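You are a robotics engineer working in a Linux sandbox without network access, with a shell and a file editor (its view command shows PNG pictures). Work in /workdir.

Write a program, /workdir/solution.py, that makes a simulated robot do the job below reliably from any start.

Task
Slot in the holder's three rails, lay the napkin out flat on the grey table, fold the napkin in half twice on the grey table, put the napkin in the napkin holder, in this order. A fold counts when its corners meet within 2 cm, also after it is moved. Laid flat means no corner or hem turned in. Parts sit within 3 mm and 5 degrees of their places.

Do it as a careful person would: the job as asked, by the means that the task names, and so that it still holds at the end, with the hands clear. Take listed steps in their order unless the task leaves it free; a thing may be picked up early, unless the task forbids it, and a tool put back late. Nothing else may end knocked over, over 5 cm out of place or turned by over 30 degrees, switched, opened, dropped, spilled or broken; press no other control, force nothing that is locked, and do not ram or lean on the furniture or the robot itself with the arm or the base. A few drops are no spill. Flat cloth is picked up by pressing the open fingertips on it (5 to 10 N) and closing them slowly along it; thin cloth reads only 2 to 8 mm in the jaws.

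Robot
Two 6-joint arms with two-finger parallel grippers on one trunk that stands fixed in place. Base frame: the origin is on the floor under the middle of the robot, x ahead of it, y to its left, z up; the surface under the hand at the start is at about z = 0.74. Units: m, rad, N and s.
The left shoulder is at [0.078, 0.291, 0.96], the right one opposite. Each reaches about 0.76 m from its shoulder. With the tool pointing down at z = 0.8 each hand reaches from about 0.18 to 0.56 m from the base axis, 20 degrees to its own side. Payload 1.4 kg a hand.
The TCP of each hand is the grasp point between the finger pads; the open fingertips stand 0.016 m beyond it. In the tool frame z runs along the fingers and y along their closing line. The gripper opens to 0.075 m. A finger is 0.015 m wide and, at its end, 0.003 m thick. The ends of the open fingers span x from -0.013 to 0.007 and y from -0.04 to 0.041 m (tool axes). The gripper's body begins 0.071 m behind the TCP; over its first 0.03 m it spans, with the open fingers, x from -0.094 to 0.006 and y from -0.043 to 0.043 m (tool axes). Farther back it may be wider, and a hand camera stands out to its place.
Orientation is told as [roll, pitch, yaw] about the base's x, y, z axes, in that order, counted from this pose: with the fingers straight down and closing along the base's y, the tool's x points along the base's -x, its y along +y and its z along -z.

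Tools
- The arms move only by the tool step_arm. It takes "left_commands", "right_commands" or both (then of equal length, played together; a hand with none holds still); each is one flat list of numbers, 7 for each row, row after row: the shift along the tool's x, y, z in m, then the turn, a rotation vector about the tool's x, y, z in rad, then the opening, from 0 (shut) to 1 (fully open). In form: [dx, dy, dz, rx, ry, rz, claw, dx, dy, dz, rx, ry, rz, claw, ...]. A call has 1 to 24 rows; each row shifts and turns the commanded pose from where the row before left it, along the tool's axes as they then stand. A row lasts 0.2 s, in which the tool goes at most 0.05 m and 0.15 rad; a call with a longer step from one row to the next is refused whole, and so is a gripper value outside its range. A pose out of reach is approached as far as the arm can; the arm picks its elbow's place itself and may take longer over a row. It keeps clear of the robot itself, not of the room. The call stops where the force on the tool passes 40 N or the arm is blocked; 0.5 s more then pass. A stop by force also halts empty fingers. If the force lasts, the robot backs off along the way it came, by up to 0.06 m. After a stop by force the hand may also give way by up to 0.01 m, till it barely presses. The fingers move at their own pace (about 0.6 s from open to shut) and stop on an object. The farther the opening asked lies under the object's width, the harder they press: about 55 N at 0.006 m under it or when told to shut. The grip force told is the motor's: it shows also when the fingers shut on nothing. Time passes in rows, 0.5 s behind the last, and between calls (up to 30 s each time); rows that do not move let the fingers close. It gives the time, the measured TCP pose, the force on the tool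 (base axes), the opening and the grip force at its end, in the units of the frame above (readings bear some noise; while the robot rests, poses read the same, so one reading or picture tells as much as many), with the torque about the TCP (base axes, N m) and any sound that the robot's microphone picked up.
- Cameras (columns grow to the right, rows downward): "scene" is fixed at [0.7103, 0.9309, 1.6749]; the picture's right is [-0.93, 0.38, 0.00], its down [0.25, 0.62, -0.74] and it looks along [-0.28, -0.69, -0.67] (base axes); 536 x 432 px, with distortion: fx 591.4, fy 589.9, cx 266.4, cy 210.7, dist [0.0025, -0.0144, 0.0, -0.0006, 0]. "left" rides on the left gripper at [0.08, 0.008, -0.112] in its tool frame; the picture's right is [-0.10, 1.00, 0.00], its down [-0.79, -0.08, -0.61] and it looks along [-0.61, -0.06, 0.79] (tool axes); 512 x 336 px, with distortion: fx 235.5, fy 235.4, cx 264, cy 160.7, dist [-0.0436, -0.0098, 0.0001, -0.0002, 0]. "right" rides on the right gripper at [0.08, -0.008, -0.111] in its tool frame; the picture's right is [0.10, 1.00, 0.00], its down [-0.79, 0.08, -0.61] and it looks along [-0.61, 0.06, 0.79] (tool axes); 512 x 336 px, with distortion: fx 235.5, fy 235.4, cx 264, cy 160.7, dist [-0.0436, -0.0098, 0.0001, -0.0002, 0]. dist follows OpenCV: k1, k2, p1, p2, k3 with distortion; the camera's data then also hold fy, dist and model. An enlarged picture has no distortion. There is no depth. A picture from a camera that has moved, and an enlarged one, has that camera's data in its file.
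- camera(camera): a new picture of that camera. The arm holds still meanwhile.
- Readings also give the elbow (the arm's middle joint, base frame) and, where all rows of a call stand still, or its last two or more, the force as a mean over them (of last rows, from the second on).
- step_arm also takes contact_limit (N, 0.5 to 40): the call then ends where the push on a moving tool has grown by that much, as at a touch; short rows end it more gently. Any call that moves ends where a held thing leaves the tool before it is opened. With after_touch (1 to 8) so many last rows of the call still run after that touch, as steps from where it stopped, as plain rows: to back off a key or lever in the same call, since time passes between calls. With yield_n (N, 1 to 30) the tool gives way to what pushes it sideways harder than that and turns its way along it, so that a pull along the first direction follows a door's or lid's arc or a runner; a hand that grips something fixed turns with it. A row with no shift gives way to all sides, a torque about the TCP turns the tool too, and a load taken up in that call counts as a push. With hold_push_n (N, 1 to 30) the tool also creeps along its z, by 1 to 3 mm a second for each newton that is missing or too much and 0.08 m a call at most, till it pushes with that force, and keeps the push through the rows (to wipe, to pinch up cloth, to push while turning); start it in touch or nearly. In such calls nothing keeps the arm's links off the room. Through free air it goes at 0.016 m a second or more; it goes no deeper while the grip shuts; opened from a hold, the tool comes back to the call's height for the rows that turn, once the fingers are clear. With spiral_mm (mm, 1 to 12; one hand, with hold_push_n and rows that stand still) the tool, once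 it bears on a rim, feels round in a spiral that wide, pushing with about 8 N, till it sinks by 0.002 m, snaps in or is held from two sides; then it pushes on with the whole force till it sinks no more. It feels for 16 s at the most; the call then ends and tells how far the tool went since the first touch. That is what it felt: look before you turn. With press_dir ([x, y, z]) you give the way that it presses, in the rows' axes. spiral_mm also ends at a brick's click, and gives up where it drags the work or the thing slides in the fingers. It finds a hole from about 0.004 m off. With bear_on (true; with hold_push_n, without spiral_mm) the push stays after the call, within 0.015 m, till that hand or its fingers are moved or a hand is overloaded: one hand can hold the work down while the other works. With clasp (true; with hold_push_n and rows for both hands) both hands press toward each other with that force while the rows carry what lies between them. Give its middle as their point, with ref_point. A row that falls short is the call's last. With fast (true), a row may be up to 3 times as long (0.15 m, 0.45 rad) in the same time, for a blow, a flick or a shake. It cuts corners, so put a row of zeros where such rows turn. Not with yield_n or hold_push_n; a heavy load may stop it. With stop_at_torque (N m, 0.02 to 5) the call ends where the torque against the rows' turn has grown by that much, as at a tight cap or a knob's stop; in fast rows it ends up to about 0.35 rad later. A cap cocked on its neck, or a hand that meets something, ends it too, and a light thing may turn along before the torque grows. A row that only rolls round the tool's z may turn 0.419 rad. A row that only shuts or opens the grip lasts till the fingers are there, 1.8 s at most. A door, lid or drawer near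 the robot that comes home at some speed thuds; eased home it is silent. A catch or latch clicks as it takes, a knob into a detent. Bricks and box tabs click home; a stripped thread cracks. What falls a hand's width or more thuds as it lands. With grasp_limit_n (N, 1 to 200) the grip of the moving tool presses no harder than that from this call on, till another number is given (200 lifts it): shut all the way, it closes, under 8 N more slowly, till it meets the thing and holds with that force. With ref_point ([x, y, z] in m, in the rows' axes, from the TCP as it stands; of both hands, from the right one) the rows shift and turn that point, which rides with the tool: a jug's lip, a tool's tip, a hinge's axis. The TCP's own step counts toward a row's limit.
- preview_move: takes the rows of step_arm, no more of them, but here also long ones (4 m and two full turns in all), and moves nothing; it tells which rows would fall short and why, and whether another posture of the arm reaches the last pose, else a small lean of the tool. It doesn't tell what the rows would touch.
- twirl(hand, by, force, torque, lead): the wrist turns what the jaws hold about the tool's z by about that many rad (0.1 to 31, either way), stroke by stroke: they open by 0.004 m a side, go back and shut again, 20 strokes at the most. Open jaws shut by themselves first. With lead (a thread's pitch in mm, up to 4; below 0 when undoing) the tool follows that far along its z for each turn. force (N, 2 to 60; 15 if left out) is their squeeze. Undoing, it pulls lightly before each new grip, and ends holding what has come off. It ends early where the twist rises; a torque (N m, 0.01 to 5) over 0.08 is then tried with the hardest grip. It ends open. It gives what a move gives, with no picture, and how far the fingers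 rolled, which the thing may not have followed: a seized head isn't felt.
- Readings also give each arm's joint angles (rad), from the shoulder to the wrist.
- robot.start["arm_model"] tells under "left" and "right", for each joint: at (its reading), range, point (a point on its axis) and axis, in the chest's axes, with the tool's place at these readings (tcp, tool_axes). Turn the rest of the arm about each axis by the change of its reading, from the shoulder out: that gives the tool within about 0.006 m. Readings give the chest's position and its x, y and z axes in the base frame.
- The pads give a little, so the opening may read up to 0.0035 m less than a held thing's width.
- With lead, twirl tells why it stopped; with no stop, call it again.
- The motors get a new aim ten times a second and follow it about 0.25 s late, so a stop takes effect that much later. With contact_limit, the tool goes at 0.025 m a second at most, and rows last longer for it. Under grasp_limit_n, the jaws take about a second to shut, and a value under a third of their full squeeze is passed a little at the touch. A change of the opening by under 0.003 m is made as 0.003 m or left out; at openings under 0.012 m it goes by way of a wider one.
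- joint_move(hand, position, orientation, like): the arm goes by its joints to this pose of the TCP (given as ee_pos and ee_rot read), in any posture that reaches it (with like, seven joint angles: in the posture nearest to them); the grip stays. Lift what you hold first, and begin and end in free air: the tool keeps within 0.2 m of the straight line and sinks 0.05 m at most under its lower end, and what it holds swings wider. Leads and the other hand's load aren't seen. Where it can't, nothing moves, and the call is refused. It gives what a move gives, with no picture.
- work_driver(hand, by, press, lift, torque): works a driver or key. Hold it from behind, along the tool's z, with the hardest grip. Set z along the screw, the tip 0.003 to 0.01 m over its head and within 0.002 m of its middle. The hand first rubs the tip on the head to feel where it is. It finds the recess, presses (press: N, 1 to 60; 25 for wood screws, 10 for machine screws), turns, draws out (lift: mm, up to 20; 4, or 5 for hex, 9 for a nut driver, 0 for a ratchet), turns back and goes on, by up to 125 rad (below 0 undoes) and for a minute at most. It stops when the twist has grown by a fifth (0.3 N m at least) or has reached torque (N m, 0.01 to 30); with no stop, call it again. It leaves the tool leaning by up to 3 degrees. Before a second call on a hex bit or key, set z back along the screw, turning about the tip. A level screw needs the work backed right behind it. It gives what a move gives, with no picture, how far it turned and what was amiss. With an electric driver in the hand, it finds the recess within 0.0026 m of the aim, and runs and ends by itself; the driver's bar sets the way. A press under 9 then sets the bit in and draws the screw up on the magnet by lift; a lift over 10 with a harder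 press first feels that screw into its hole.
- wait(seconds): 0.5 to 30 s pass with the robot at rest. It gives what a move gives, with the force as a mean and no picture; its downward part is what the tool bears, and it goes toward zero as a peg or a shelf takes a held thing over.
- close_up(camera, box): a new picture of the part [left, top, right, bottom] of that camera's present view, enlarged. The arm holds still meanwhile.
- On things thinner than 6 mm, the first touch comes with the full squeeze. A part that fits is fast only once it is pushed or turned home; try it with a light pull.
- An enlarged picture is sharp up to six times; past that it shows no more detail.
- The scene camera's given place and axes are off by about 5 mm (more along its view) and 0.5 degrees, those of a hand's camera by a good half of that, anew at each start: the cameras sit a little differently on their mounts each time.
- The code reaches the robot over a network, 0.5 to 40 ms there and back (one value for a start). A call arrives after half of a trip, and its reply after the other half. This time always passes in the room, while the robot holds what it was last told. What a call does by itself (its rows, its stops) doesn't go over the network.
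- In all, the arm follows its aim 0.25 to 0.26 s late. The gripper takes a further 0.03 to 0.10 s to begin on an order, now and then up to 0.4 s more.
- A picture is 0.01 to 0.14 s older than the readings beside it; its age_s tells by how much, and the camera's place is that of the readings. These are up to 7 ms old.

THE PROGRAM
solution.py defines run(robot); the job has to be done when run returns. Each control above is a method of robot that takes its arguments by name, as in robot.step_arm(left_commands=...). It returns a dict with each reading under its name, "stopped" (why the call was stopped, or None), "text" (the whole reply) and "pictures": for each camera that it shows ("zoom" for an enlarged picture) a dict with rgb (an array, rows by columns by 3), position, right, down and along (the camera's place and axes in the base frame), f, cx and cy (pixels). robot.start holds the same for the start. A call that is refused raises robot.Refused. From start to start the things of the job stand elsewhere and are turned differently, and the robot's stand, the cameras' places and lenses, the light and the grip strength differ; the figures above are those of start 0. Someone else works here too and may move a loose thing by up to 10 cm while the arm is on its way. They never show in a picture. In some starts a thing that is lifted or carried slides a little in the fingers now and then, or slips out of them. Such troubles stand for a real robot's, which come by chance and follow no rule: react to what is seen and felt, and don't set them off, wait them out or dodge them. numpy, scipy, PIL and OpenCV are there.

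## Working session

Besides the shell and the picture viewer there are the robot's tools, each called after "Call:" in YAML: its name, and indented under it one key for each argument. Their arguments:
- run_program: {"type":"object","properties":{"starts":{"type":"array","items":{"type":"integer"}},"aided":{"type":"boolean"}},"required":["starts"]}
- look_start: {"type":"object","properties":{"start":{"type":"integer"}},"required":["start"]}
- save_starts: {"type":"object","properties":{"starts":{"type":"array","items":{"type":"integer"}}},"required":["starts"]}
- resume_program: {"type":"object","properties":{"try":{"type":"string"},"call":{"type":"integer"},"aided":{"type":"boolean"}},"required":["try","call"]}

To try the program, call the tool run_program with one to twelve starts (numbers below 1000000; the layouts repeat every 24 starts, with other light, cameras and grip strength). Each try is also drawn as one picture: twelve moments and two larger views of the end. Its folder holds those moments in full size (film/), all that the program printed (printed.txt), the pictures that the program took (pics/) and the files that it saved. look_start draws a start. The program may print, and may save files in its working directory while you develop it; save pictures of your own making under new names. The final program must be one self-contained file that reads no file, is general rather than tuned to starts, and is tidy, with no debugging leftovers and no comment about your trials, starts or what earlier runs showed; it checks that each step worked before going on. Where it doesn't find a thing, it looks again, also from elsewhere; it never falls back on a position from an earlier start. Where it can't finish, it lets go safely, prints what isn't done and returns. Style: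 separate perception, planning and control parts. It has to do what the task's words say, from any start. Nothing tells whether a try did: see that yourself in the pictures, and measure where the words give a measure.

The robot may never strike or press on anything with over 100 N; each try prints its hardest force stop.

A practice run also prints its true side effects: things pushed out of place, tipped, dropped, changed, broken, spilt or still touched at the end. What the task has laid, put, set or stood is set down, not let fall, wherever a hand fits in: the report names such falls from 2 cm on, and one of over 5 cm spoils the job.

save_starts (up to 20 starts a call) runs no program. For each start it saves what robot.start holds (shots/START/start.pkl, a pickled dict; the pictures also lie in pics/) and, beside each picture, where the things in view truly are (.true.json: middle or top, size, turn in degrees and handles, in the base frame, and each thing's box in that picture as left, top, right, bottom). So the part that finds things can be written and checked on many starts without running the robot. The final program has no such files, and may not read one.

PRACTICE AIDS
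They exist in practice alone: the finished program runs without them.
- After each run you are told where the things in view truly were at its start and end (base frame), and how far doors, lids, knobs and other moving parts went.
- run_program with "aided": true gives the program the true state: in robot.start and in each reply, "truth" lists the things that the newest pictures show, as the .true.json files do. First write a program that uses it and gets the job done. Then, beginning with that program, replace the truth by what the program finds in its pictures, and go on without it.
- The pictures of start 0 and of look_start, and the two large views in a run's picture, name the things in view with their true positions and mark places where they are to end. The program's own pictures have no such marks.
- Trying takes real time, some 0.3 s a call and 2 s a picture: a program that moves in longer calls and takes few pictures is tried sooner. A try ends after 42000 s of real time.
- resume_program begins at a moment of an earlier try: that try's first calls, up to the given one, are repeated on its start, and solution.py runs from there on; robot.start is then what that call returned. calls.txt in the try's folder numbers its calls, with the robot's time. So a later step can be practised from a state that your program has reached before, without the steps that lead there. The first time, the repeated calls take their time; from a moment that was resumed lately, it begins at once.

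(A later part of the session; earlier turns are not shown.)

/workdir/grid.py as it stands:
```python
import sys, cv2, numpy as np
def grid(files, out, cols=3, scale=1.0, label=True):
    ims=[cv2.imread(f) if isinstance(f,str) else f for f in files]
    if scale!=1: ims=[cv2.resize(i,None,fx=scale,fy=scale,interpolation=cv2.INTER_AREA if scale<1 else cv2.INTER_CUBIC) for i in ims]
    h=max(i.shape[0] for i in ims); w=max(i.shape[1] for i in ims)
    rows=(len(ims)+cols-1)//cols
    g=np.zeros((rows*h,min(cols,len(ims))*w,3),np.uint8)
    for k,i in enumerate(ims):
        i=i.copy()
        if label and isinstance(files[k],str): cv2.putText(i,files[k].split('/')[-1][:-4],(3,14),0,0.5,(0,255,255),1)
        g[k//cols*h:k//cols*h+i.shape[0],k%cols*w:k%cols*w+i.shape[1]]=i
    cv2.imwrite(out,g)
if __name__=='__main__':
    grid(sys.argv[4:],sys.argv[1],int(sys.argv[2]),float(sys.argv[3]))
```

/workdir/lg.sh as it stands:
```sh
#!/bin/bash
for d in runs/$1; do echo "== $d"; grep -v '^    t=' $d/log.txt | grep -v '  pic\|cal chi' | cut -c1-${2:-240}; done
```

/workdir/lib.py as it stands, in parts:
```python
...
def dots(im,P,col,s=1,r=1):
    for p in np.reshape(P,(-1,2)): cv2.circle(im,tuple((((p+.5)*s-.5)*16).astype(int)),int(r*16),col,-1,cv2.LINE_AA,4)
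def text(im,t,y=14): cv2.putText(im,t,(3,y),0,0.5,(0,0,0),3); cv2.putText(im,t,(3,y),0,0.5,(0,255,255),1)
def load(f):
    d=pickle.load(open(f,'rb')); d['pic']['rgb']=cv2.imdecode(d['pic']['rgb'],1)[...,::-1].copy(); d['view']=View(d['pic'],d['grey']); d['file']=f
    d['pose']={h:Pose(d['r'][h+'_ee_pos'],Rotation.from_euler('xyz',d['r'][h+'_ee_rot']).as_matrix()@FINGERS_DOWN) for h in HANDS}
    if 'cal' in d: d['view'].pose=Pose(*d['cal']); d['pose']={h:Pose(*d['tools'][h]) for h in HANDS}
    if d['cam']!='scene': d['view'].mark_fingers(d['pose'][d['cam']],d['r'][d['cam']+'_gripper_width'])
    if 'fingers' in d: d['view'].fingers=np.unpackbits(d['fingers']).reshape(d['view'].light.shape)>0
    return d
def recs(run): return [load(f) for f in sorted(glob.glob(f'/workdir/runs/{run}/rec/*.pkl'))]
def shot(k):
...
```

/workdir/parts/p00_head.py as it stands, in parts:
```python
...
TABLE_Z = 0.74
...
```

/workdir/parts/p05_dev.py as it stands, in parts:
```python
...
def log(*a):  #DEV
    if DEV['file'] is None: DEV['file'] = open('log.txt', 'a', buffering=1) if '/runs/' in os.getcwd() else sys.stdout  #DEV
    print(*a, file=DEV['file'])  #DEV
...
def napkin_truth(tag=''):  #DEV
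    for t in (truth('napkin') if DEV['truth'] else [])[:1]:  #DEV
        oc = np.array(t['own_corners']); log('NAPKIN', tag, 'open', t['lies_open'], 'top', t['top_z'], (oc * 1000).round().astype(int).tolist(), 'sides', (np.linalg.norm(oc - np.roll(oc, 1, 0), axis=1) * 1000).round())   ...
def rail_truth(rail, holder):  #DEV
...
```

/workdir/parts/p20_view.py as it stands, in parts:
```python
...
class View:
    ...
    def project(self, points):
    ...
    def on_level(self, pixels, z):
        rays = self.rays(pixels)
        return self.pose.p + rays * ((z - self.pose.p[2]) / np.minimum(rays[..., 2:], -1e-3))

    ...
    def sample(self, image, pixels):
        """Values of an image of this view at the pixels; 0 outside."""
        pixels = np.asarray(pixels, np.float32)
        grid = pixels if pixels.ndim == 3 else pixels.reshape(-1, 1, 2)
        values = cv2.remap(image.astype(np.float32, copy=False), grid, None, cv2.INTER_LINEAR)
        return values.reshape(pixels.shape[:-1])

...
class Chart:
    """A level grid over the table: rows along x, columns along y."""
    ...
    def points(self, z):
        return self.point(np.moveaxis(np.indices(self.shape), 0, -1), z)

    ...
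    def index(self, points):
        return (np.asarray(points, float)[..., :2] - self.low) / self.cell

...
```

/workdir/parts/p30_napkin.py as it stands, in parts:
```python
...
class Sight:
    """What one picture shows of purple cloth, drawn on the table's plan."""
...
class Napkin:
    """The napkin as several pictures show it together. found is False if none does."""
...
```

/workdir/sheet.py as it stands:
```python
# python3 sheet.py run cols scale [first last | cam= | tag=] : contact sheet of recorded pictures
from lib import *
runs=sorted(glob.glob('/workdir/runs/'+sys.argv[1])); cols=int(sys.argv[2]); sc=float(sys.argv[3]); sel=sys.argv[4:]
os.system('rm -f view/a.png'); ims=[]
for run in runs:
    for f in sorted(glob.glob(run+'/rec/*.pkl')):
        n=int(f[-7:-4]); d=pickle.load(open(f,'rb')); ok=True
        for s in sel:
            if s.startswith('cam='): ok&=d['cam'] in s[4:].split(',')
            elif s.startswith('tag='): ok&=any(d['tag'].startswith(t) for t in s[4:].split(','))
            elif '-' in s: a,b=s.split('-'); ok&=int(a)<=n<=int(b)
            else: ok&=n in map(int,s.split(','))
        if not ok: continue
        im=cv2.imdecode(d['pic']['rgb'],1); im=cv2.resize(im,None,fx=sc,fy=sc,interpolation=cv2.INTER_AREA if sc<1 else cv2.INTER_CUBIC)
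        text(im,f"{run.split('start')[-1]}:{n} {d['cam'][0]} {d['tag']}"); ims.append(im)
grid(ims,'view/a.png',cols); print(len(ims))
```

```bash
cd /workdir; cat > st.py <<'E'
import sys,glob,re
for d in sorted(glob.glob('runs/'+sys.argv[1])):
    out=[]; real=''
    for l in open(d+'/log.txt'):
        if l.startswith('    t='): real=l.split()[1][5:]
        elif l.startswith('NAPKIN check'): out.append(f'\n  [{real}] '+l.split()[1][5:]+'L '+re.search(r'open (\S+)',l)[1]+' '+re.sub(r'[. ]+',',',l.split('sides [')[1].strip()[:-2].strip()))
        elif l.startswith('GRIPS'): out.append(' G'+'/'.join(str(x[1]) for x in eval(l[5:l.rindex(']')+1]))+' '+l.split()[-1])
        elif l.startswith('HANG'): out.append(' s'+l.split()[2][2:])
        elif l.startswith('  widths {'): out.append(' w'+'/'.join(f'{v*1000:.1f}' for v in eval(l[8:l.index('}')+1]).values()))
        elif l.startswith(('TOW','SHORT','TAKE','FIX','TIDY')): out.append(' '+l.split()[0])
        elif l.startswith(('FOLD1','FOLD2','PUT','DONE','HALT','FOLD no','ERROR','watchdog')): out.append(' '+re.sub(r'\.? +',' ',l.strip())[:60])
        elif 'TEXT' in l and 'left the tool' not in l: out.append(' !'+('body' if 'body' in l else 'other' if 'other arm' in l else 'blocked' if 'blocked' in l else 'force' if 'force' in l else 'sound' if 'sound' in l or 'thud' in l else 'joint'))
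    print(d[5:],''.join(out),f'[{real}]')
E
python3 st.py '039*'
```

```text
039_start25  HALT the rails are not all slotted in [525]
039_start30 
  [249] 1L 0.32 146,77,118,239 G1.7/0.9 away w2.4/2.1 s283
  [329] 1L 0.84 234,332,245,301 G3.1/0.7 away w1.8/1.8 s308
  [425] 1L 0.9 255,333,265,311 G3.5/2.1 away w2.1/2.1 s292
  [498] 1L 0.84 238,333,257,314 G1.7/0.9 finish w2.1/1.8 s298
  [603] 1L 0.79 228,320,311,302 G1.9/1.9 away w1.8/2.4 s293
  [694] 1L 0.72 147,320,177,318 G2.1/1.1 finish w1.8/1.8 s297
  [785] 1L 0.76 216,306,270,316 G1.3/1.1 away w1.8/2.1 s292
  [842] 1L 0.92 307,314,323,315 G4.5/0.8 away w2.1/2.1 s306
  [934] 1L 0.83 228,331,256,322 G1.5/0.9 finish w1.8/1.8 s301
  [1061] 1L 0.82 255,325,279,319 G2.8/0.8 away w1.8/1.8 s308 HALT the napkin is not laid out flat [1138]
039_start33 
  [186] 1L 0.35 149,89,107,201 G3.4/4.5 away w2.2/2.2 s248
  [279] 1L 0.48 185,234,331,265 G0.9/2.8 away w2.0/1.7 s253
  [355] 1L 0.76 310,239,299,257 G0.6/1.3 finish w1.7/2.0 s287
  [436] 1L 0.81 324,270,324,261 G0.7/1.3 away w2.0/1.7 s307
  [505] 1L 0.92 330,331,320,304 G0.8/1.2 finish w2.0/2.0 s294
  [603] 1L 0.81 318,266,329,270 G1.4/1.0 away w1.7/1.7 s308
  [660] 1L 0.9 327,325,321,294 G0.7/1.2 finish w2.0/2.0 s296
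  [749] 1L 0.82 329,266,333,270 G1.1/1.0 away w1.7/2.0 s315
  [804] 1L 0.9 330,305,313,313 G1.0/1.0 finish w2.2/2.0 s296
  [907] 1L 0.73 325,235,332,228 G1.2/1.1 away w2.2/2.0 s319 HALT the napkin is not laid out flat [976]
039_start40 
  [181] 1L 0.36 142,73,166,258 G2.7/1.3 away w3.4/2.0 s288
  [308] 1L 0.58 274,90,256,326 G0.8/1.5 away w1.8/2.2 s275
  [375] 1L 0.8 261,328,234,324 G1.5/0.7 finish w2.0/2.0 s283
  [469] 1L 0.81 270,328,269,330 G0.9/0.8 away w1.7/2.1 s317
  [523] 1L 0.92 321,329,323,317 G1.0/0.7 finish w2.0/2.1 s291
  [638] 1L 0.82 266,331,270,333 G0.9/1.0 away w1.8/2.0 s311
  [695] 1L 0.93 294,330,330,326 G1.0/0.9 finish w2.0/1.7 s299
  [797] 1L 0.8 269,332,269,331 G1.2/0.7 away w1.7/2.0 s320
  [854] 1L 0.92 294,330,327,323 G1.0/1.0 finish w2.0/1.8 s298
  [972] 1L 0.86 233,328,324,317 G2.8/1.0 away w2.0/1.8 s293 HALT the napkin is not laid out flat [1060]
039_start45 
  [186] 1L 0.34 137,45,185,259 G1.4/1.0 away w0.0/2.0 w2.0 s282
  [293] 1L 0.8 190,334,284,293 G1.9/0.8 finish w2.2/2.0 s284
  [414] 1L 0.79 263,326,269,327 G0.6/1.2 away w2.2/2.2 s311
  [482] 1L 0.91 326,334,312,314 G0.7/0.8 finish w2.2/2.2 s294
  [617] 1L 0.82 336,328,204,329 G0.7/0.9 away w2.0/2.5 s294
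  [692] 1L 0.71 236,321,194,335 G0.8/2.6 away w1.6/2.0 s316
  [754] 1L 0.84 227,334,260,330 G1.1/1.0 finish w2.0/2.0 s302
  [847] 1L 0.91 337,337,273,334 G1.0/2.0 away w1.8/2.5 s300
  [911] 1L 0.63 125,329,128,328 G0.9/2.0 finish w1.8/2.0 s313
  [1010] 1L 0.77 264,329,194,333 G1.0/0.9 away w2.0/3.1 s295 HALT the napkin is not laid out flat [1097]
039_start50 
  [182] 1L 0.32 139,57,162,246 G1.2/3.1 away w1.8/2.0 s203
  [239] 1L 0.8 247,253,277,243 G0.9/2.7 away w2.0/2.0 s258
  [305] 1L 0.85 244,314,243,315 G1.8/2.3 away w2.0/2.7 s278
  [381] 1L 0.77 211,331,194,314 G1.7/1.7 away w2.2/2.2 s299
  [475] 1L 0.75 186,313,195,328 G1.3/1.9 finish w2.0/0.0 w8.8 s297
  [595] 1L 0.64 186,322,184,336 G1.3/2.1 away w1.8/1.8 s311
  [657] 1L 0.84 310,318,265,328 G1.6/1.9 finish w2.0/2.0 s294
  [778] 1L 0.76 267,333,153,325 G1.6/1.9 away w1.8/2.0 s293
  [849] 1L 0.74 243,335,178,323 G0.7/1.6 finish w1.8/2.0 s296
  [947] 1L 0.75 265,316,236,329 G1.9/2.0 away w1.8/2.0 s298 HALT the napkin is not laid out flat [1014]
039_start58  !body !body HALT a rail was not found [327]
039_start62  !body !body !body !body !body !body !body !body !body !body !body !body !body !body !body !body !body !body !body !body !body !body !body !body !body !body !body !body !body !body !body !body !body !body !body !body !body !body !body !body !body !body !body !body !body !body !body !body !body !body !body !body !body !body !body !body !body !body !body !body !body !body !body !body !body !body !body !body !body !body !body !body HALT the rails are not all slotted in [378]
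039_start67 
  [183] 1L 0.33 142,77,115,243 G1.9/0.8 away w2.0/2.0 s323
  [282] 1L 0.38 179,180,267,266 G3.5/4.5 away w3.1/2.3 s256
  [394] 1L 0.36 206,198,260,254 G4.5/4.5 away TAKE
  [407] 1L 0.36 206,198,260,254 G3.5/4.5 away w2.7/2.3 s241
  [538] 1L 0.35 182,177,292,264 G4.5/4.5 away w2.7/2.0 s156
  [626] 1L 0.38 215,198,265,310 G2.2 away w2.3 TOW
  [681] 1L 0.29 292,290,139,119 G3.0/2.8 away w2.7/2.3 s149
  [762] 1L 0.21 211,161,134,189 G3.0/4.5 away w3.1/2.3 s186
  [867] 1L 0.42 117,220,265,182 G2.7/0.8 away w2.0/2.0 s141
  [937] 1L 0.41 226,142,227,108 G2.5/2.2 away !other w2.0/2.0 !other s218 HALT the napkin is not laid out flat [1049]
039_start72 
  [271] 1L 0.37 147,85,128,212 G3.3/1.2 away w2.5/2.0 s199
  [370] 1L 0.43 193,108,209,282 G4.5/2.9 away w2.0/2.0 s266
  [444] 1L 0.65 264,282,173,311 G1.6/1.3 away w2.3/2.2 !other s244
  [517] 1L 0.63 266,266,231,173 G2.5/1.1 away w3.1/2.0 s226
  [584] 1L 0.67 277,272,208,212 G2.2/1.1 finish w2.2/2.0 s271
  [697] 1L 0.72 273,319,222,233 G2.0/1.0 away w2.7/2.0 s270
  [764] 1L 0.6 257,256,190,134 G3.0/2.4 away w3.1/2.2 s205
  [840] 1L 0.67 272,205,190,254 G2.0/1.3 finish w2.0/2.0 s255
  [956] 1L 0.65 283,189,325,250 G3.1/0.9 away w2.0/1.8 s303
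  [1030] 1L 0.83 305,285,323,286 G2.2/0.9 away w0.0/2.0 w0.0 w2.0 s293 HALT the napkin is not laid out flat [1176]
039_start79 
  [187] 1L 0.34 155,82,145,220 G1.3/1.5 finish w1.9/1.9 s283
  [278] 1L 0.83 261,326,270,319 G1.2/1.4 away w2.4/1.9 s288
  [340] 1L 0.71 168,332,182,303 G2.1/0.6 finish w1.9/0.0 w0.0 w1.9 s283
  [500] 1L 0.82 264,329,257,328 G1.2/1.3 away w1.6/1.9 s308
  [551] 1L 0.93 311,332,307,323 G0.8/1.2 finish w1.9/1.9 s299
  [667] 1L 0.8 257,330,255,330 G0.8/1.6 away w1.9/1.6 s297
  [716] 1L 0.95 316,333,319,320 G0.8/1.0 finish w1.9/1.9 s295
  [798] 1L 0.86 267,322,331,317 G1.1/1.3 away w2.7/2.2 s288
  [890] 1L 0.71 157,322,220,331 G1.5/1.2 away w3.2/3.5 s284
  [983] 1L 0.75 189,321,213,332 G1.4/1.5 finish w1.9/1.9 s301 HALT the napkin is not laid out flat [1079]
039_start92 
  [188] 1L 0.35 163,83,170,238 G1.4/2.3 away w7.6/3.0 s307
  [285] 1L 0.53 125,333,230,294 G0.9/0.7 finish w1.8/2.3 s283 !blocked !joint !blocked !joint !joint !joint !joint !joint
  [399] 1L 0.67 130,306,219,328 G4.5/1.3 away w1.8/2.3 s354
  [486] 1L 0.55 125,326,178,328 G1.4/1.1 finish w1.8/1.8 s288
  [573] 1L 0.99 332,332,329,327 w2.1/1.8
  [655] 2L 0.51 4,335,13,332 FOLD1 xy gaps [ 4 4 330 332 334 336.] FOLD no plan [657]
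```

```bash
cd /workdir; grep -n "pic" runs/039_start40/log.txt | awk '{print $3,$4,$5}' | tr '\n' ';' | cut -c1300-2600
```

```text
0;89 left land0;90 right land0;91 scene z-land1;92 left land1;93 right land1;94 scene z-land2;95 left land2;96 right land2;97 left smoothed;98 right smoothed;99 scene z-check;100 left survey5;101 right survey5;102 left hover;103 right hover;104 scene z-hang;105 scene z-check;106 left survey6;107 right survey6;108 left survey6;109 left hover;110 right hover;111 left shut;112 right shut;113 scene z-hang;114 scene z-land0;115 left land0;116 right land0;117 scene z-land1;118 left land1;119 right land1;120 scene z-land2;121 left land2;122 right land2;123 left smoothed;124 right smoothed;125 scene z-check;126 left survey7;127 right survey7;128 left hover;129 right hover;130 scene z-hang;131 scene z-check;132 left survey8;133 right survey8;134 right survey8;135 left hover;136 right hover;137 left shut;138 right shut;139 scene z-hang;140 scene z-land0;141 left land0;142 right land0;143 scene z-land1;144 left land1;145 right land1;146 scene z-land2;147 left land2;148 right land2;149 left smoothed;150 right smoothed;151 scene z-check;152 left survey9;153 right survey9;154 left hover;155 right hover;156 scene z-hang;
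```

```bash
cd /workdir && python3 sheet.py 039_start40 4 .75 105,111,113,114,117,120,125,131,115,118,121,123
```

```text
12
```

View /workdir/view/a.png

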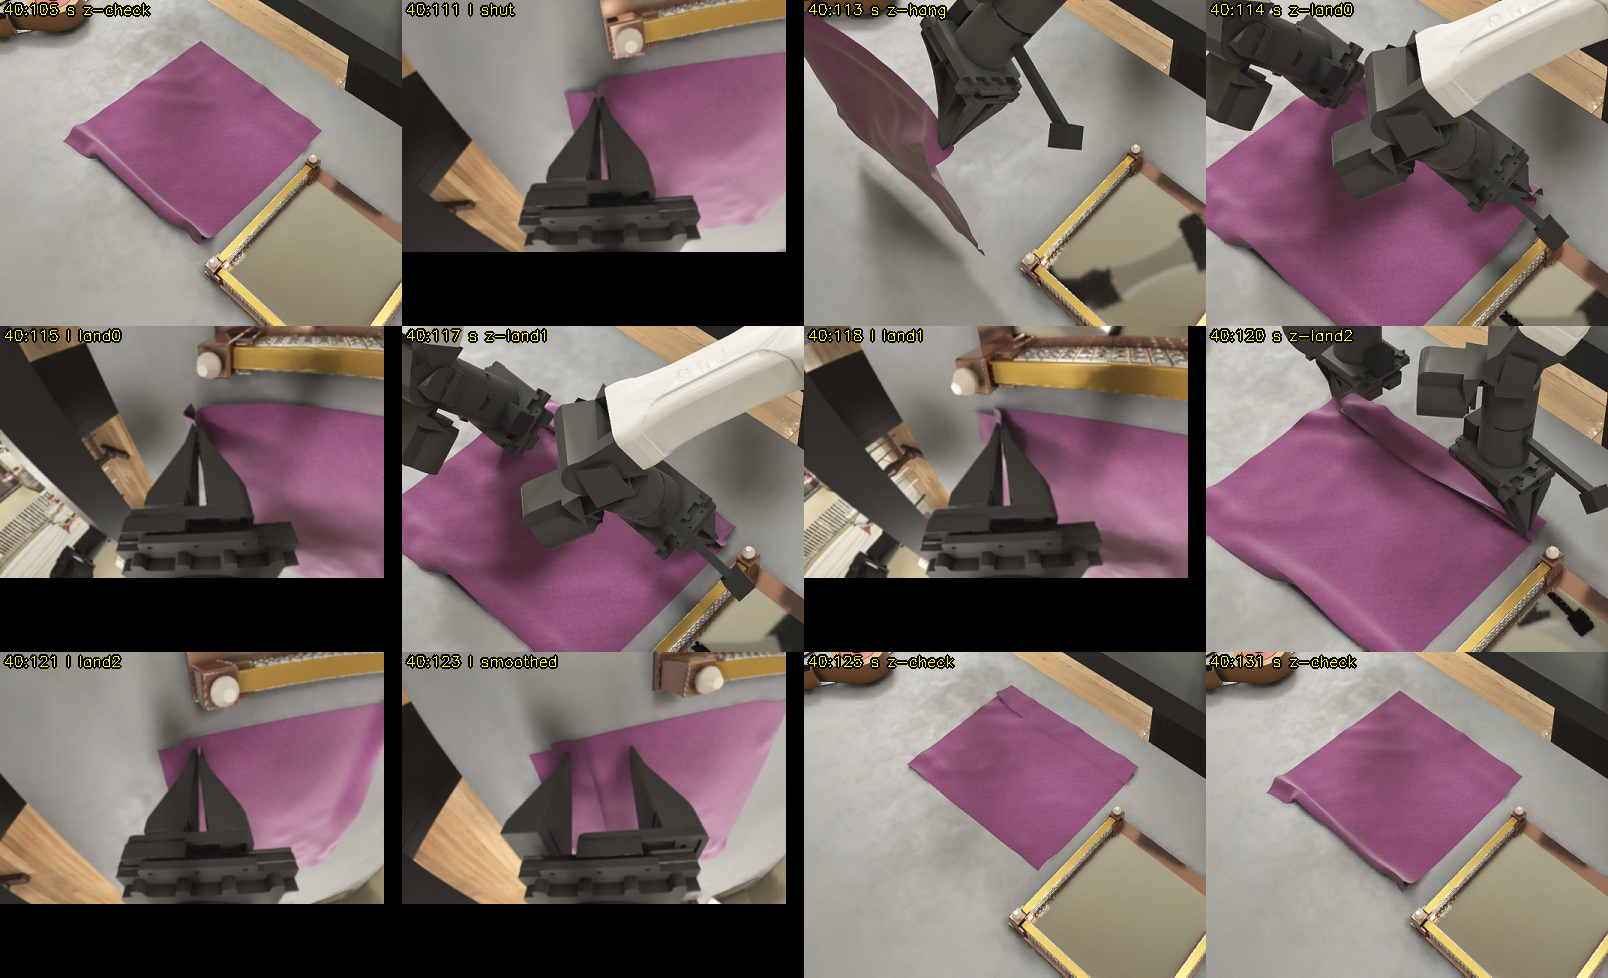

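```bash
cd /workdir && cat > zc.py <<'E'
# python3 zc.py runglobs tag cols cell [rounds a-b]: scene zooms drawn on the table plan, with true corners
from lib import *
os.system('rm -f view/a.png'); ims=[]; cols=int(sys.argv[3]); cell=float(sys.argv[4]); R=float(sys.argv[6]) if len(sys.argv)>6 else .22
for run in sorted(sum([glob.glob('runs/'+g) for g in sys.argv[1].split(',')],[])):
    fs=[f for f in sorted(glob.glob(run+'/rec/*.pkl')) if any(pickle.load(open(f,'rb'))['tag'].startswith(t) for t in sys.argv[2].split(','))]
    for k,f in eval(f'list(enumerate(fs))[{sys.argv[5] if len(sys.argv)>5 else ":"}]'):
        d=load(f); v=d['view']; T=[t for t in (d['truth'] or []) if t['name']=='napkin']; n=Napkin([Sight(v)]) if not T else None
        c=np.array(T[0]['centre']) if T else n.centre if n.found else v.on_level(v.size/2,TABLE_Z); ch=Chart(c-R,c+R,cell); px=v.project(ch.points(TABLE_Z+.001))
        im=np.dstack([v.sample(v.rgb[...,j],px) for j in (2,1,0)]); im=np.clip(im*(165/np.exp(v.grey[2])),0,255).astype(np.uint8)
        if T:
            for p in np.array(T[0]['own_corners']): dots(im,ch.index(v.on_level(v.project(p),TABLE_Z))[::-1],(0,255,0),1,1.6)
        im=im[::-1,::-1].copy(); text(im,f"{run.split('start')[-1]}:{k} {T[0]['lies_open'] if T else ''}"); ims.append(im)
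grid(ims,'view/a.png',cols); print(len(ims))
E
python3 zc.py 039_start30,039_start45,039_start50,039_start79 z-check 10 .0024 1:11
```

```text
36
```

View /workdir/view/a.png

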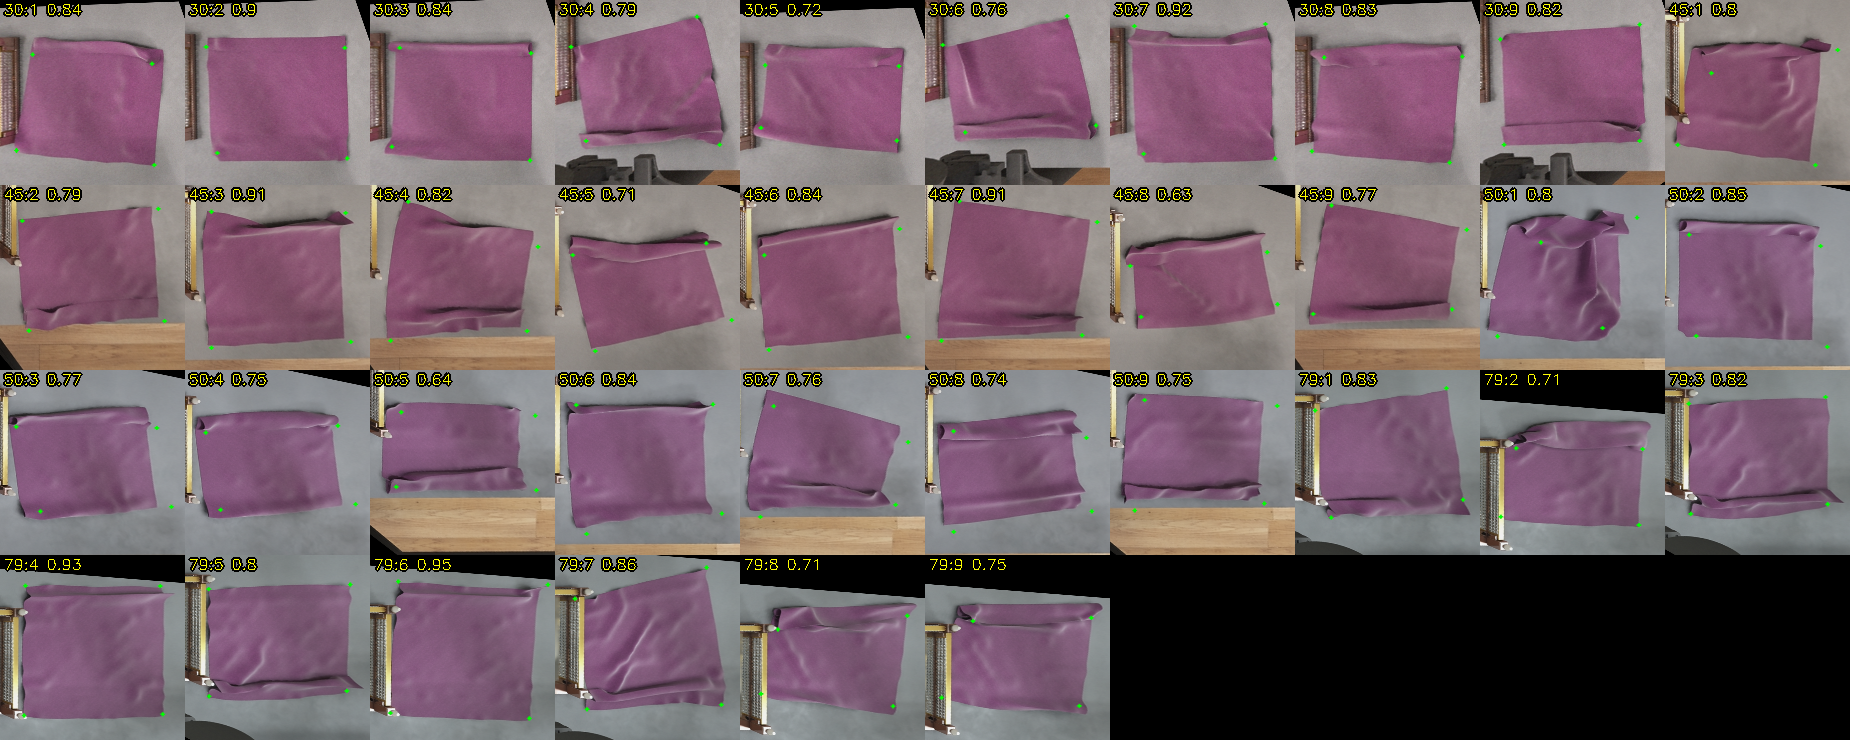

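```bash
cd /workdir && ./lg.sh 039_start50 | grep "NAPKIN z-hang\|NAPKIN check\|GRIPS" | cut -c1-150 | head -24; python3 sheet.py 039_start50 4 .75 tag=z-hang 60-150
```

```text
NAPKIN check1 open 0.32 top 0.797 [[494, -100, 741], [538, -132, 757], [489, -286, 741], [357, -78, 741]] sides [139.  57. 162. 246.]
GRIPS [([0.356, -0.081], 1.2, 0.0), ([0.35, -0.286], 3.1, 0.0)] away
NAPKIN z-hang open 0.11 top 1.086 [[260, 32, 788], [311, -191, 770], [252, -280, 1031], [247, -5, 1062]] sides [277. 229. 282. 277.]
NAPKIN check1 open 0.8 top 0.77 [[318, 52, 741], [338, -200, 741], [603, -281, 742], [545, -45, 747]] sides [247. 253. 277. 243.]
GRIPS [([0.322, 0.052], 0.9, 0.0), ([0.296, -0.232], 2.7, 0.0)] away
NAPKIN z-hang open 0.08 top 1.09 [[270, 21, 1050], [259, -274, 1032], [270, -297, 785], [289, 11, 790]] sides [261. 296. 248. 309.]
NAPKIN check1 open 0.85 top 0.757 [[581, 22, 742], [554, -291, 743], [312, -310, 741], [338, 4, 741]] sides [244. 314. 243. 315.]
GRIPS [([0.619, 0.019], 1.8, 1.13), ([0.591, -0.315], 2.3, 0.0)] away
NAPKIN z-hang open 0.12 top 1.091 [[262, 49, 1076], [262, -277, 1072], [256, -318, 843], [286, -14, 803]] sides [281. 326. 233. 308.]
NAPKIN check1 open 0.77 top 0.759 [[574, 56, 741], [572, -275, 745], [382, -316, 741], [371, -2, 741]] sides [211. 331. 194. 314.]
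GRIPS [([0.602, 0.06], 1.7, 0.66), ([0.611, -0.286], 1.7, 0.34)] away
NAPKIN z-hang open 0.12 top 1.099 [[263, 43, 1090], [261, -271, 1078], [283, -314, 855], [275, 10, 824]] sides [268. 314. 228. 326.]
NAPKIN check1 open 0.75 top 0.759 [[579, 44, 742], [596, -269, 744], [407, -316, 741], [396, 12, 745]] sides [186. 313. 195. 328.]
GRIPS [([0.361, 0.012], 1.3, 0.0), ([0.387, -0.325], 1.9, 0.0)] finish
NAPKIN z-hang open 0.15 top 1.071 [[669, 45, 827], [664, -273, 835], [644, -288, 999], [635, 41, 984]] sides [161. 318. 166. 329.]
NAPKIN check1 open 0.64 top 0.764 [[476, 51, 756], [466, -271, 751], [283, -289, 741], [291, 47, 741]] sides [186. 322. 184. 336.]
GRIPS [([0.474, 0.046], 1.3, 0.0), ([0.46, -0.286], 2.1, 0.0)] away
NAPKIN z-hang open 0.09 top 1.086 [[272, 38, 1052], [284, -283, 1074], [293, -298, 791], [278, 27, 787]] sides [265. 322. 284. 325.]
NAPKIN check1 open 0.84 top 0.768 [[598, 38, 742], [601, -280, 748], [338, -312, 741], [289, 12, 741]] sides [310. 318. 265. 328.]
GRIPS [([0.284, 0.011], 1.6, 0.0), ([0.314, -0.322], 1.9, 0.0)] finish
NAPKIN z-hang open 0.14 top 1.085 [[683, -2, 772], [661, -317, 840], [659, -293, 1048], [637, 24, 998]] sides [232. 323. 209. 322.]
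NAPKIN check1 open 0.76 top 0.759 [[530, -4, 741], [444, -326, 741], [294, -296, 741], [265, 28, 741]] sides [267. 333. 153. 325.]
GRIPS [([0.26, 0.026], 1.6, 0.0), ([0.267, -0.308], 1.9, 0.0)] away
NAPKIN z-hang open 0.11 top 1.091 [[281, 20, 786], [314, -288, 837], [275, -281, 1042], [263, 32, 1052]] sides [267. 314. 209. 313.]
8
```

View /workdir/view/a.png

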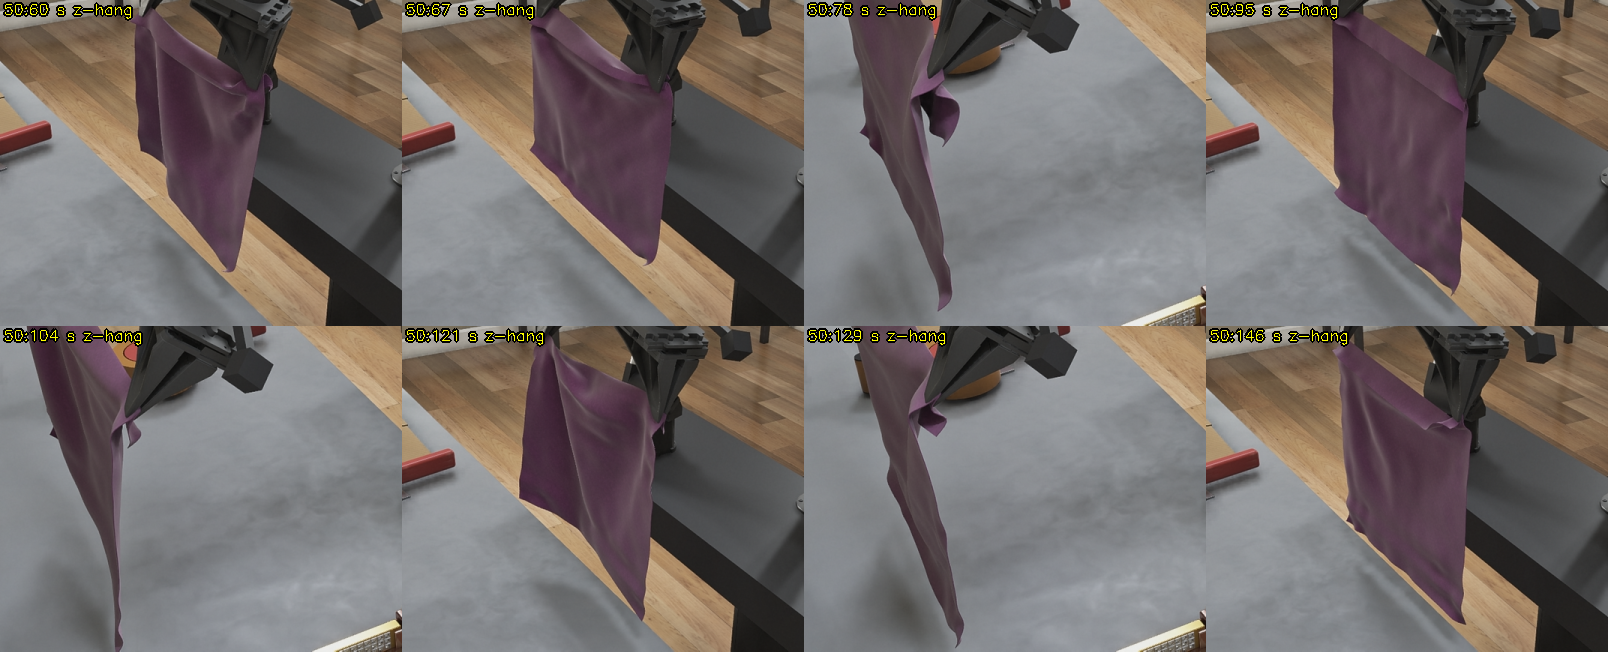

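```bash
cd /workdir
python3 zc.py 039_start67,039_start72 z-check 7 .0018 0:7
```

```text
14
```

View /workdir/view/a.png

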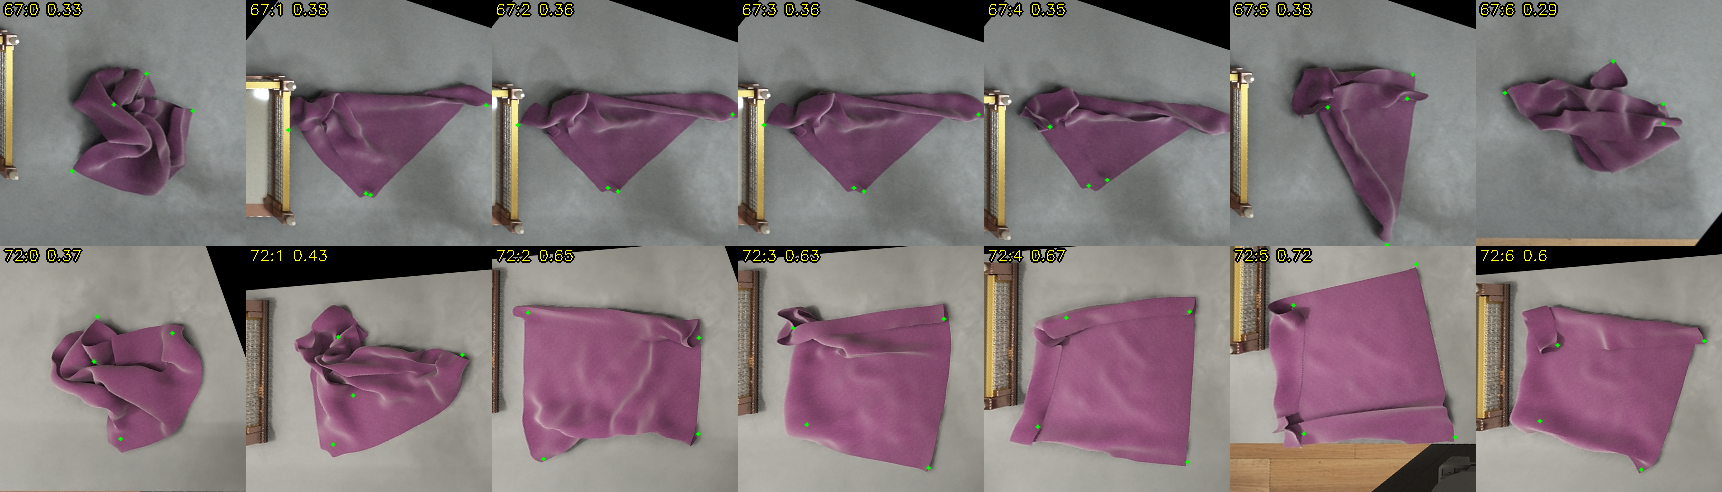

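```bash
cd /workdir; ./lg.sh 039_start58 | grep "INSPECT\|HALT\|CAL" | cut -c1-330; ./lg.sh 039_start25 | grep -v "  holder left\|  aim \|EXAMINE" | sed -n '28,52p' | cut -c1-200
```

```text
CAL [436. 160.  36.  -8.  18. -20.  54.   6. -34.  -1.  -0.   2.  -2.  -1.   4.  14.   2.   5.   2.  19. -33.   3.  -3.  -5.  -1.  -3.   0.]
INSPECT [[nan, nan], [nan, nan], [nan, nan]] [[nan, nan], [nan, nan], [nan, nan]] seated 0 TRUE [[-249, -34, 12, 0], [-209, 2, 12, 0], [-169, -107, 12, 0]]
INSPECT [[-2.1, -1.7], [nan, nan], [nan, nan]] [[1.0, 1.2], [nan, nan], [nan, nan]] seated 1 TRUE [[-249, -34, 12, 0], [-209, 2, 12, 0], [115, 0, 20, 0]]
INSPECT [[-1.9, -1.5], [-0.5, 0.1], [nan, nan]] [[-1.1, -1.1], [-0.5, -0.2], [nan, nan]] seated 2 TRUE [[-249, -34, 12, 0], [-1, 116, 20, 0], [115, 0, 20, 0]]
INSPECT [[-2.3, -1.9], [-0.6, -1.0], [-0.5, nan]] [[-3.0, -3.6], [1.7, 1.0], [0.6, -0.7]] seated 2 TRUE [[-1, -114, 20, 0], [-2, 116, 20, 0], [115, 0, 20, 0]]
INSPECT [[-2.4, -1.8], [-0.8, -0.9], [-0.2, nan]] [[2.7, 3.6], [-1.4, -0.0], [-0.9, -0.2]] seated 2 TRUE [[-1, -114, 20, 0], [-2, 116, 20, 0], [115, 0, 20, 0]]
INSPECT [[-2.2, -1.7], [-0.8, -0.4], [-0.3, nan]] [[-1.6, -3.0], [3.5, 2.1], [0.7, -1.2]] seated 2 TRUE [[-1, -114, 20, 0], [-2, 116, 20, 0], [115, 0, 20, 0]]
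INSPECT [[-2.1, -1.4], [-0.8, -0.5], [-0.2, nan]] [[-1.7, -2.6], [1.7, 0.8], [-0.0, -1.1]] seated 2 TRUE [[-1, -114, 20, 0], [-2, 116, 20, 0], [115, 0, 20, 0]]
HALT a rail was not found
INSPECT [[-0.2, -0.2], [-0.5, -0.3], [nan, nan]] [[3.1, 3.1], [-0.0, 0.2], [nan, nan]] seated 2 TRUE [[-253, -75, 12, 0], [-1, 115, 20, 0], [115, 0, 20, 0]]
RAILS [([0.286, 0.241], -82)] strays 0
  hold [-0.   0.3  0. ] w 0.0109 holder right agree 9 [ -1.7  -4.3   0.4   0.9  -2.1 -15.1]
    truth: rail [   6. -110.   96.] yaw 0.0 tilt 14 [0.808, 0.864] believed [   6.9 -107.7   94.8] -178.8 holder [0.54  0.305] 0
  hold [-0.   0.2  0.1] w 0.0109 holder right agree 0 [  0.9  -3.3   2.6   5.6  -6.2 -16.3]
    truth: rail [   6. -108.   71.] yaw 1.0 tilt 13 [0.785, 0.837] believed [   5.2 -105.6   68.5] -177.9 holder [0.54  0.305] 0
SET DOWN [0.3676 0.075  0.752 ] 3.141592653589793
INSPECT [[0.2, 0.0], [-0.8, -0.3], [nan, nan]] [[2.0, 2.1], [-1.0, -0.6], [nan, nan]] seated 2 TRUE [[-173, -232, 12, 0], [-1, 115, 20, 0], [115, 0, 20, 0]]
RAILS [([0.37, 0.089], 0)] strays 0
  hold [1.2 0.1 0. ] w 0.0109 holder right agree 0 [ -0.7  -3.9   0.9   1.7  -4.7 -22. ]
    truth: rail [   5. -109.   97.] yaw 1.0 tilt 14 [0.81, 0.864] believed [   6.7 -107.    94.3] -178.0 holder [0.54  0.305] 0
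  hold [0.6 0.2 0.1] w 0.0109 holder right agree 8 [ -1.9  -3.3  -2.2  -2.    4.3 -18.1]
    truth: rail [   4. -109.   75.] yaw 1.0 tilt 14 [0.789, 0.84] believed [   4.5 -106.6   74.5] -178.2 holder [0.54  0.305] 0
SET DOWN [0.3831 0.15   0.752 ] 3.141592653589793
INSPECT [[0.0, -0.0], [-0.7, -0.6], [nan, nan]] [[3.1, 3.0], [0.3, 0.3], [nan, nan]] seated 2 TRUE [[-157, -162, 12, 0], [-1, 115, 20, 0], [115, 0, 20, 0]]
RAILS [([0.383, 0.155], 0)] strays 0
  hold [0.3 0.3 0.1] w 0.0109 holder right agree 11 [ -0.3  -3.4   0.7   1.5  -3.9 -21.2]
    truth: rail [   3. -109.   93.] yaw 1.0 tilt 14 [0.806, 0.86] believed [   4.5 -106.8   92.8] -178.2 holder [0.54  0.305] 0
  hold [0.3 0.2 0.1] w 0.0109 holder right agree 5 [  1.5  -3.8   0.8   2.5  -2.4 -20.6]
    truth: rail [   6. -108.   74.] yaw 2.0 tilt 14 [0.788, 0.84] believed [   4.4 -106.1   73.5] -177.7 holder [0.54  0.305] 0
SET DOWN [0.3816 0.075  0.752 ] 3.141592653589793
INSPECT [[0.5, 0.2], [-0.4, -0.2], [nan, nan]] [[5.6, 5.1], [1.9, 1.7], [nan, nan]] seated 2 TRUE [[-156, -236, 12, 0], [-1, 115, 20, 0], [115, 0, 20, 0]]
RAILS [([0.382, 0.085], -177)] strays 0
  hold [-2.1  0.1  0.1] w 0.0109 holder right agree 0 [-2.1 -0.7  0.   0.   0.   0. ]
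    truth: rail [   1. -112.   95.] yaw 1.0 tilt 13 [0.809, 0.862] believed [   1.4 -113.9   95.7] -179.4 holder [0.54  0.305] 0
```

```bash
cd /workdir && grep -n "body" runs/039_start62/log.txt | head -2 | cut -c1-330; n=$(grep -n "body" runs/039_start62/log.txt | head -1 | cut -d: -f1); sed -n "$((n-9)),$((n+16))p" runs/039_start62/log.txt | cut -c1-180; grep CAL runs/039_start62/log.txt
```

```text
174:    TEXT left hand out of reach, approached as far as the arm can: row 12 (row 12: the arm would meet the robot's body; short by 0.007 m and 0.122 rad)
177:    TEXT left hand out of reach, approached as far as the arm can: row 2 (row 2: the arm would meet the robot's body; short by 0.005 m and 0.07 rad)
  holder left score 0.40 agree 156 2
  cal chi 0.6 err [-0.4 -1.3 -1.4  3.6 -1.2 -0. ]
INSPECT [[-0.5, -0.3], [-0.3, -0.4], [nan, nan]] [[-0.2, -0.5], [-0.1, -0.1], [nan, nan]] seated 2 TRUE [[-243, 35, 12, 0], [-1, 115, 20, 0], [114, 0, 20, 0]]
    t=144.5 real=151 l n=16 tip=[244.2 389.5 888.7] miss=[ 0.5  0.1 -3.6] rot=[-0.2  0.4 -0.5] lag=[-11. -12.  20. -27. -16. -27.] F=[3.5, -0.7, 2.5] w=0.0741 gf=0.1 
  pic 33 left rails
RAILS [([0.238, 0.339], -84)] strays 0
    t=146.1 real=153 l n=4 tip=[226.  355.7 921.1] miss=[1.8 0.1 2.9] rot=[ 0.1 -0.9 -0. ] lag=[ 11.  10. -18.  14.  15.  18.] F=[-3.8, 2.3, -2.3] w=0.0741 gf=0.1 
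  pic 34 left examine
  EXAMINE [0.238 0.339] [([0.231, 0.335], -82, 0.88, '')]
    TEXT left hand out of reach, approached as far as the arm can: row 12 (row 12: the arm would meet the robot's body; short by 0.007 m and 0.122 rad)
    t=150.4 real=156 l n=24 tip=[196.  318.8 881.8] miss=[ 43.7 -46.4 -49.8] rot=[  1.3   0.1 101.6] lag=[  34.   82.  170. -249.   26. 1690.] F=[0.1, 1.0, 3.4] w=0.0521 gf=0.0 
  RESYNC left [ 2. -2.  0.  0.  2.  2.] 151.1 
    TEXT left hand out of reach, approached as far as the arm can: row 2 (row 2: the arm would meet the robot's body; short by 0.005 m and 0.07 rad)
    t=152.0 real=157 l n=16 tip=[196.1 318.2 881.2] miss=[ 43.6 -45.8 -49.2] rot=[  1.5   0.1 100.3] lag=[  40.   36.  182. -264.   29. 1799.] F=[0.3, -0.4, 1.4] w=0.0282 gf=0.0 
  RESYNC left [ 0.  2.  0. -2.  0.  0.] 152.7 
  pic 35 left aim
  aim [-5.4  2.7 -0.1] -0.9
    TEXT left hand out of reach, approached as far as the arm can: row 1 (row 1: the arm would meet the robot's body; short by 0.006 m and 0.07 rad)
    t=153.5 real=159 l n=17 tip=[196.4 318.2 881.7] miss=[  44.3  -40.2 -104.7] rot=[ 1.2  0.2 99.3] lag=[   9.  295.  298. -588.   29. 1750.] F=[-0.6, -0.2, 0.8] w=0.0282 gf=0.1 
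  RESYNC left [ 0.  0.  0. -2.  0.  2.] 154.2 
    TEXT left hand out of reach, approached as far as the arm can: row 1 (row 1: the arm would meet the robot's body; short by 0.006 m and 0.07 rad)
    t=154.9 real=160 l n=17 tip=[196.4 318.2 881.7] miss=[  44.3  -40.2 -104.7] rot=[ 1.2  0.2 99.3] lag=[   9.  295.  298. -588.   29. 1750.] F=[0.3, 0.4, 0.1] w=0.0282 gf=0.2 
  RESYNC left [ 0.  0.  0. -2.  0.  2.] 155.6 
  pic 36 left aim
  aim [-0.2  0.  -0.2] 0.0
    TEXT left hand out of reach, approached as far as the arm can: row 1 (row 1: the arm would meet the robot's body; short by 0.007 m and 0.07 rad)
CAL [491. 314.  38. -15.  24. -24.  38.  28.  76.  -2.   0.  -3.  -3.  -1.  -1.  16.  -8.  24. -79.  21.  20.   2.  -4.  -1.  -1.  -5.   0.]
```

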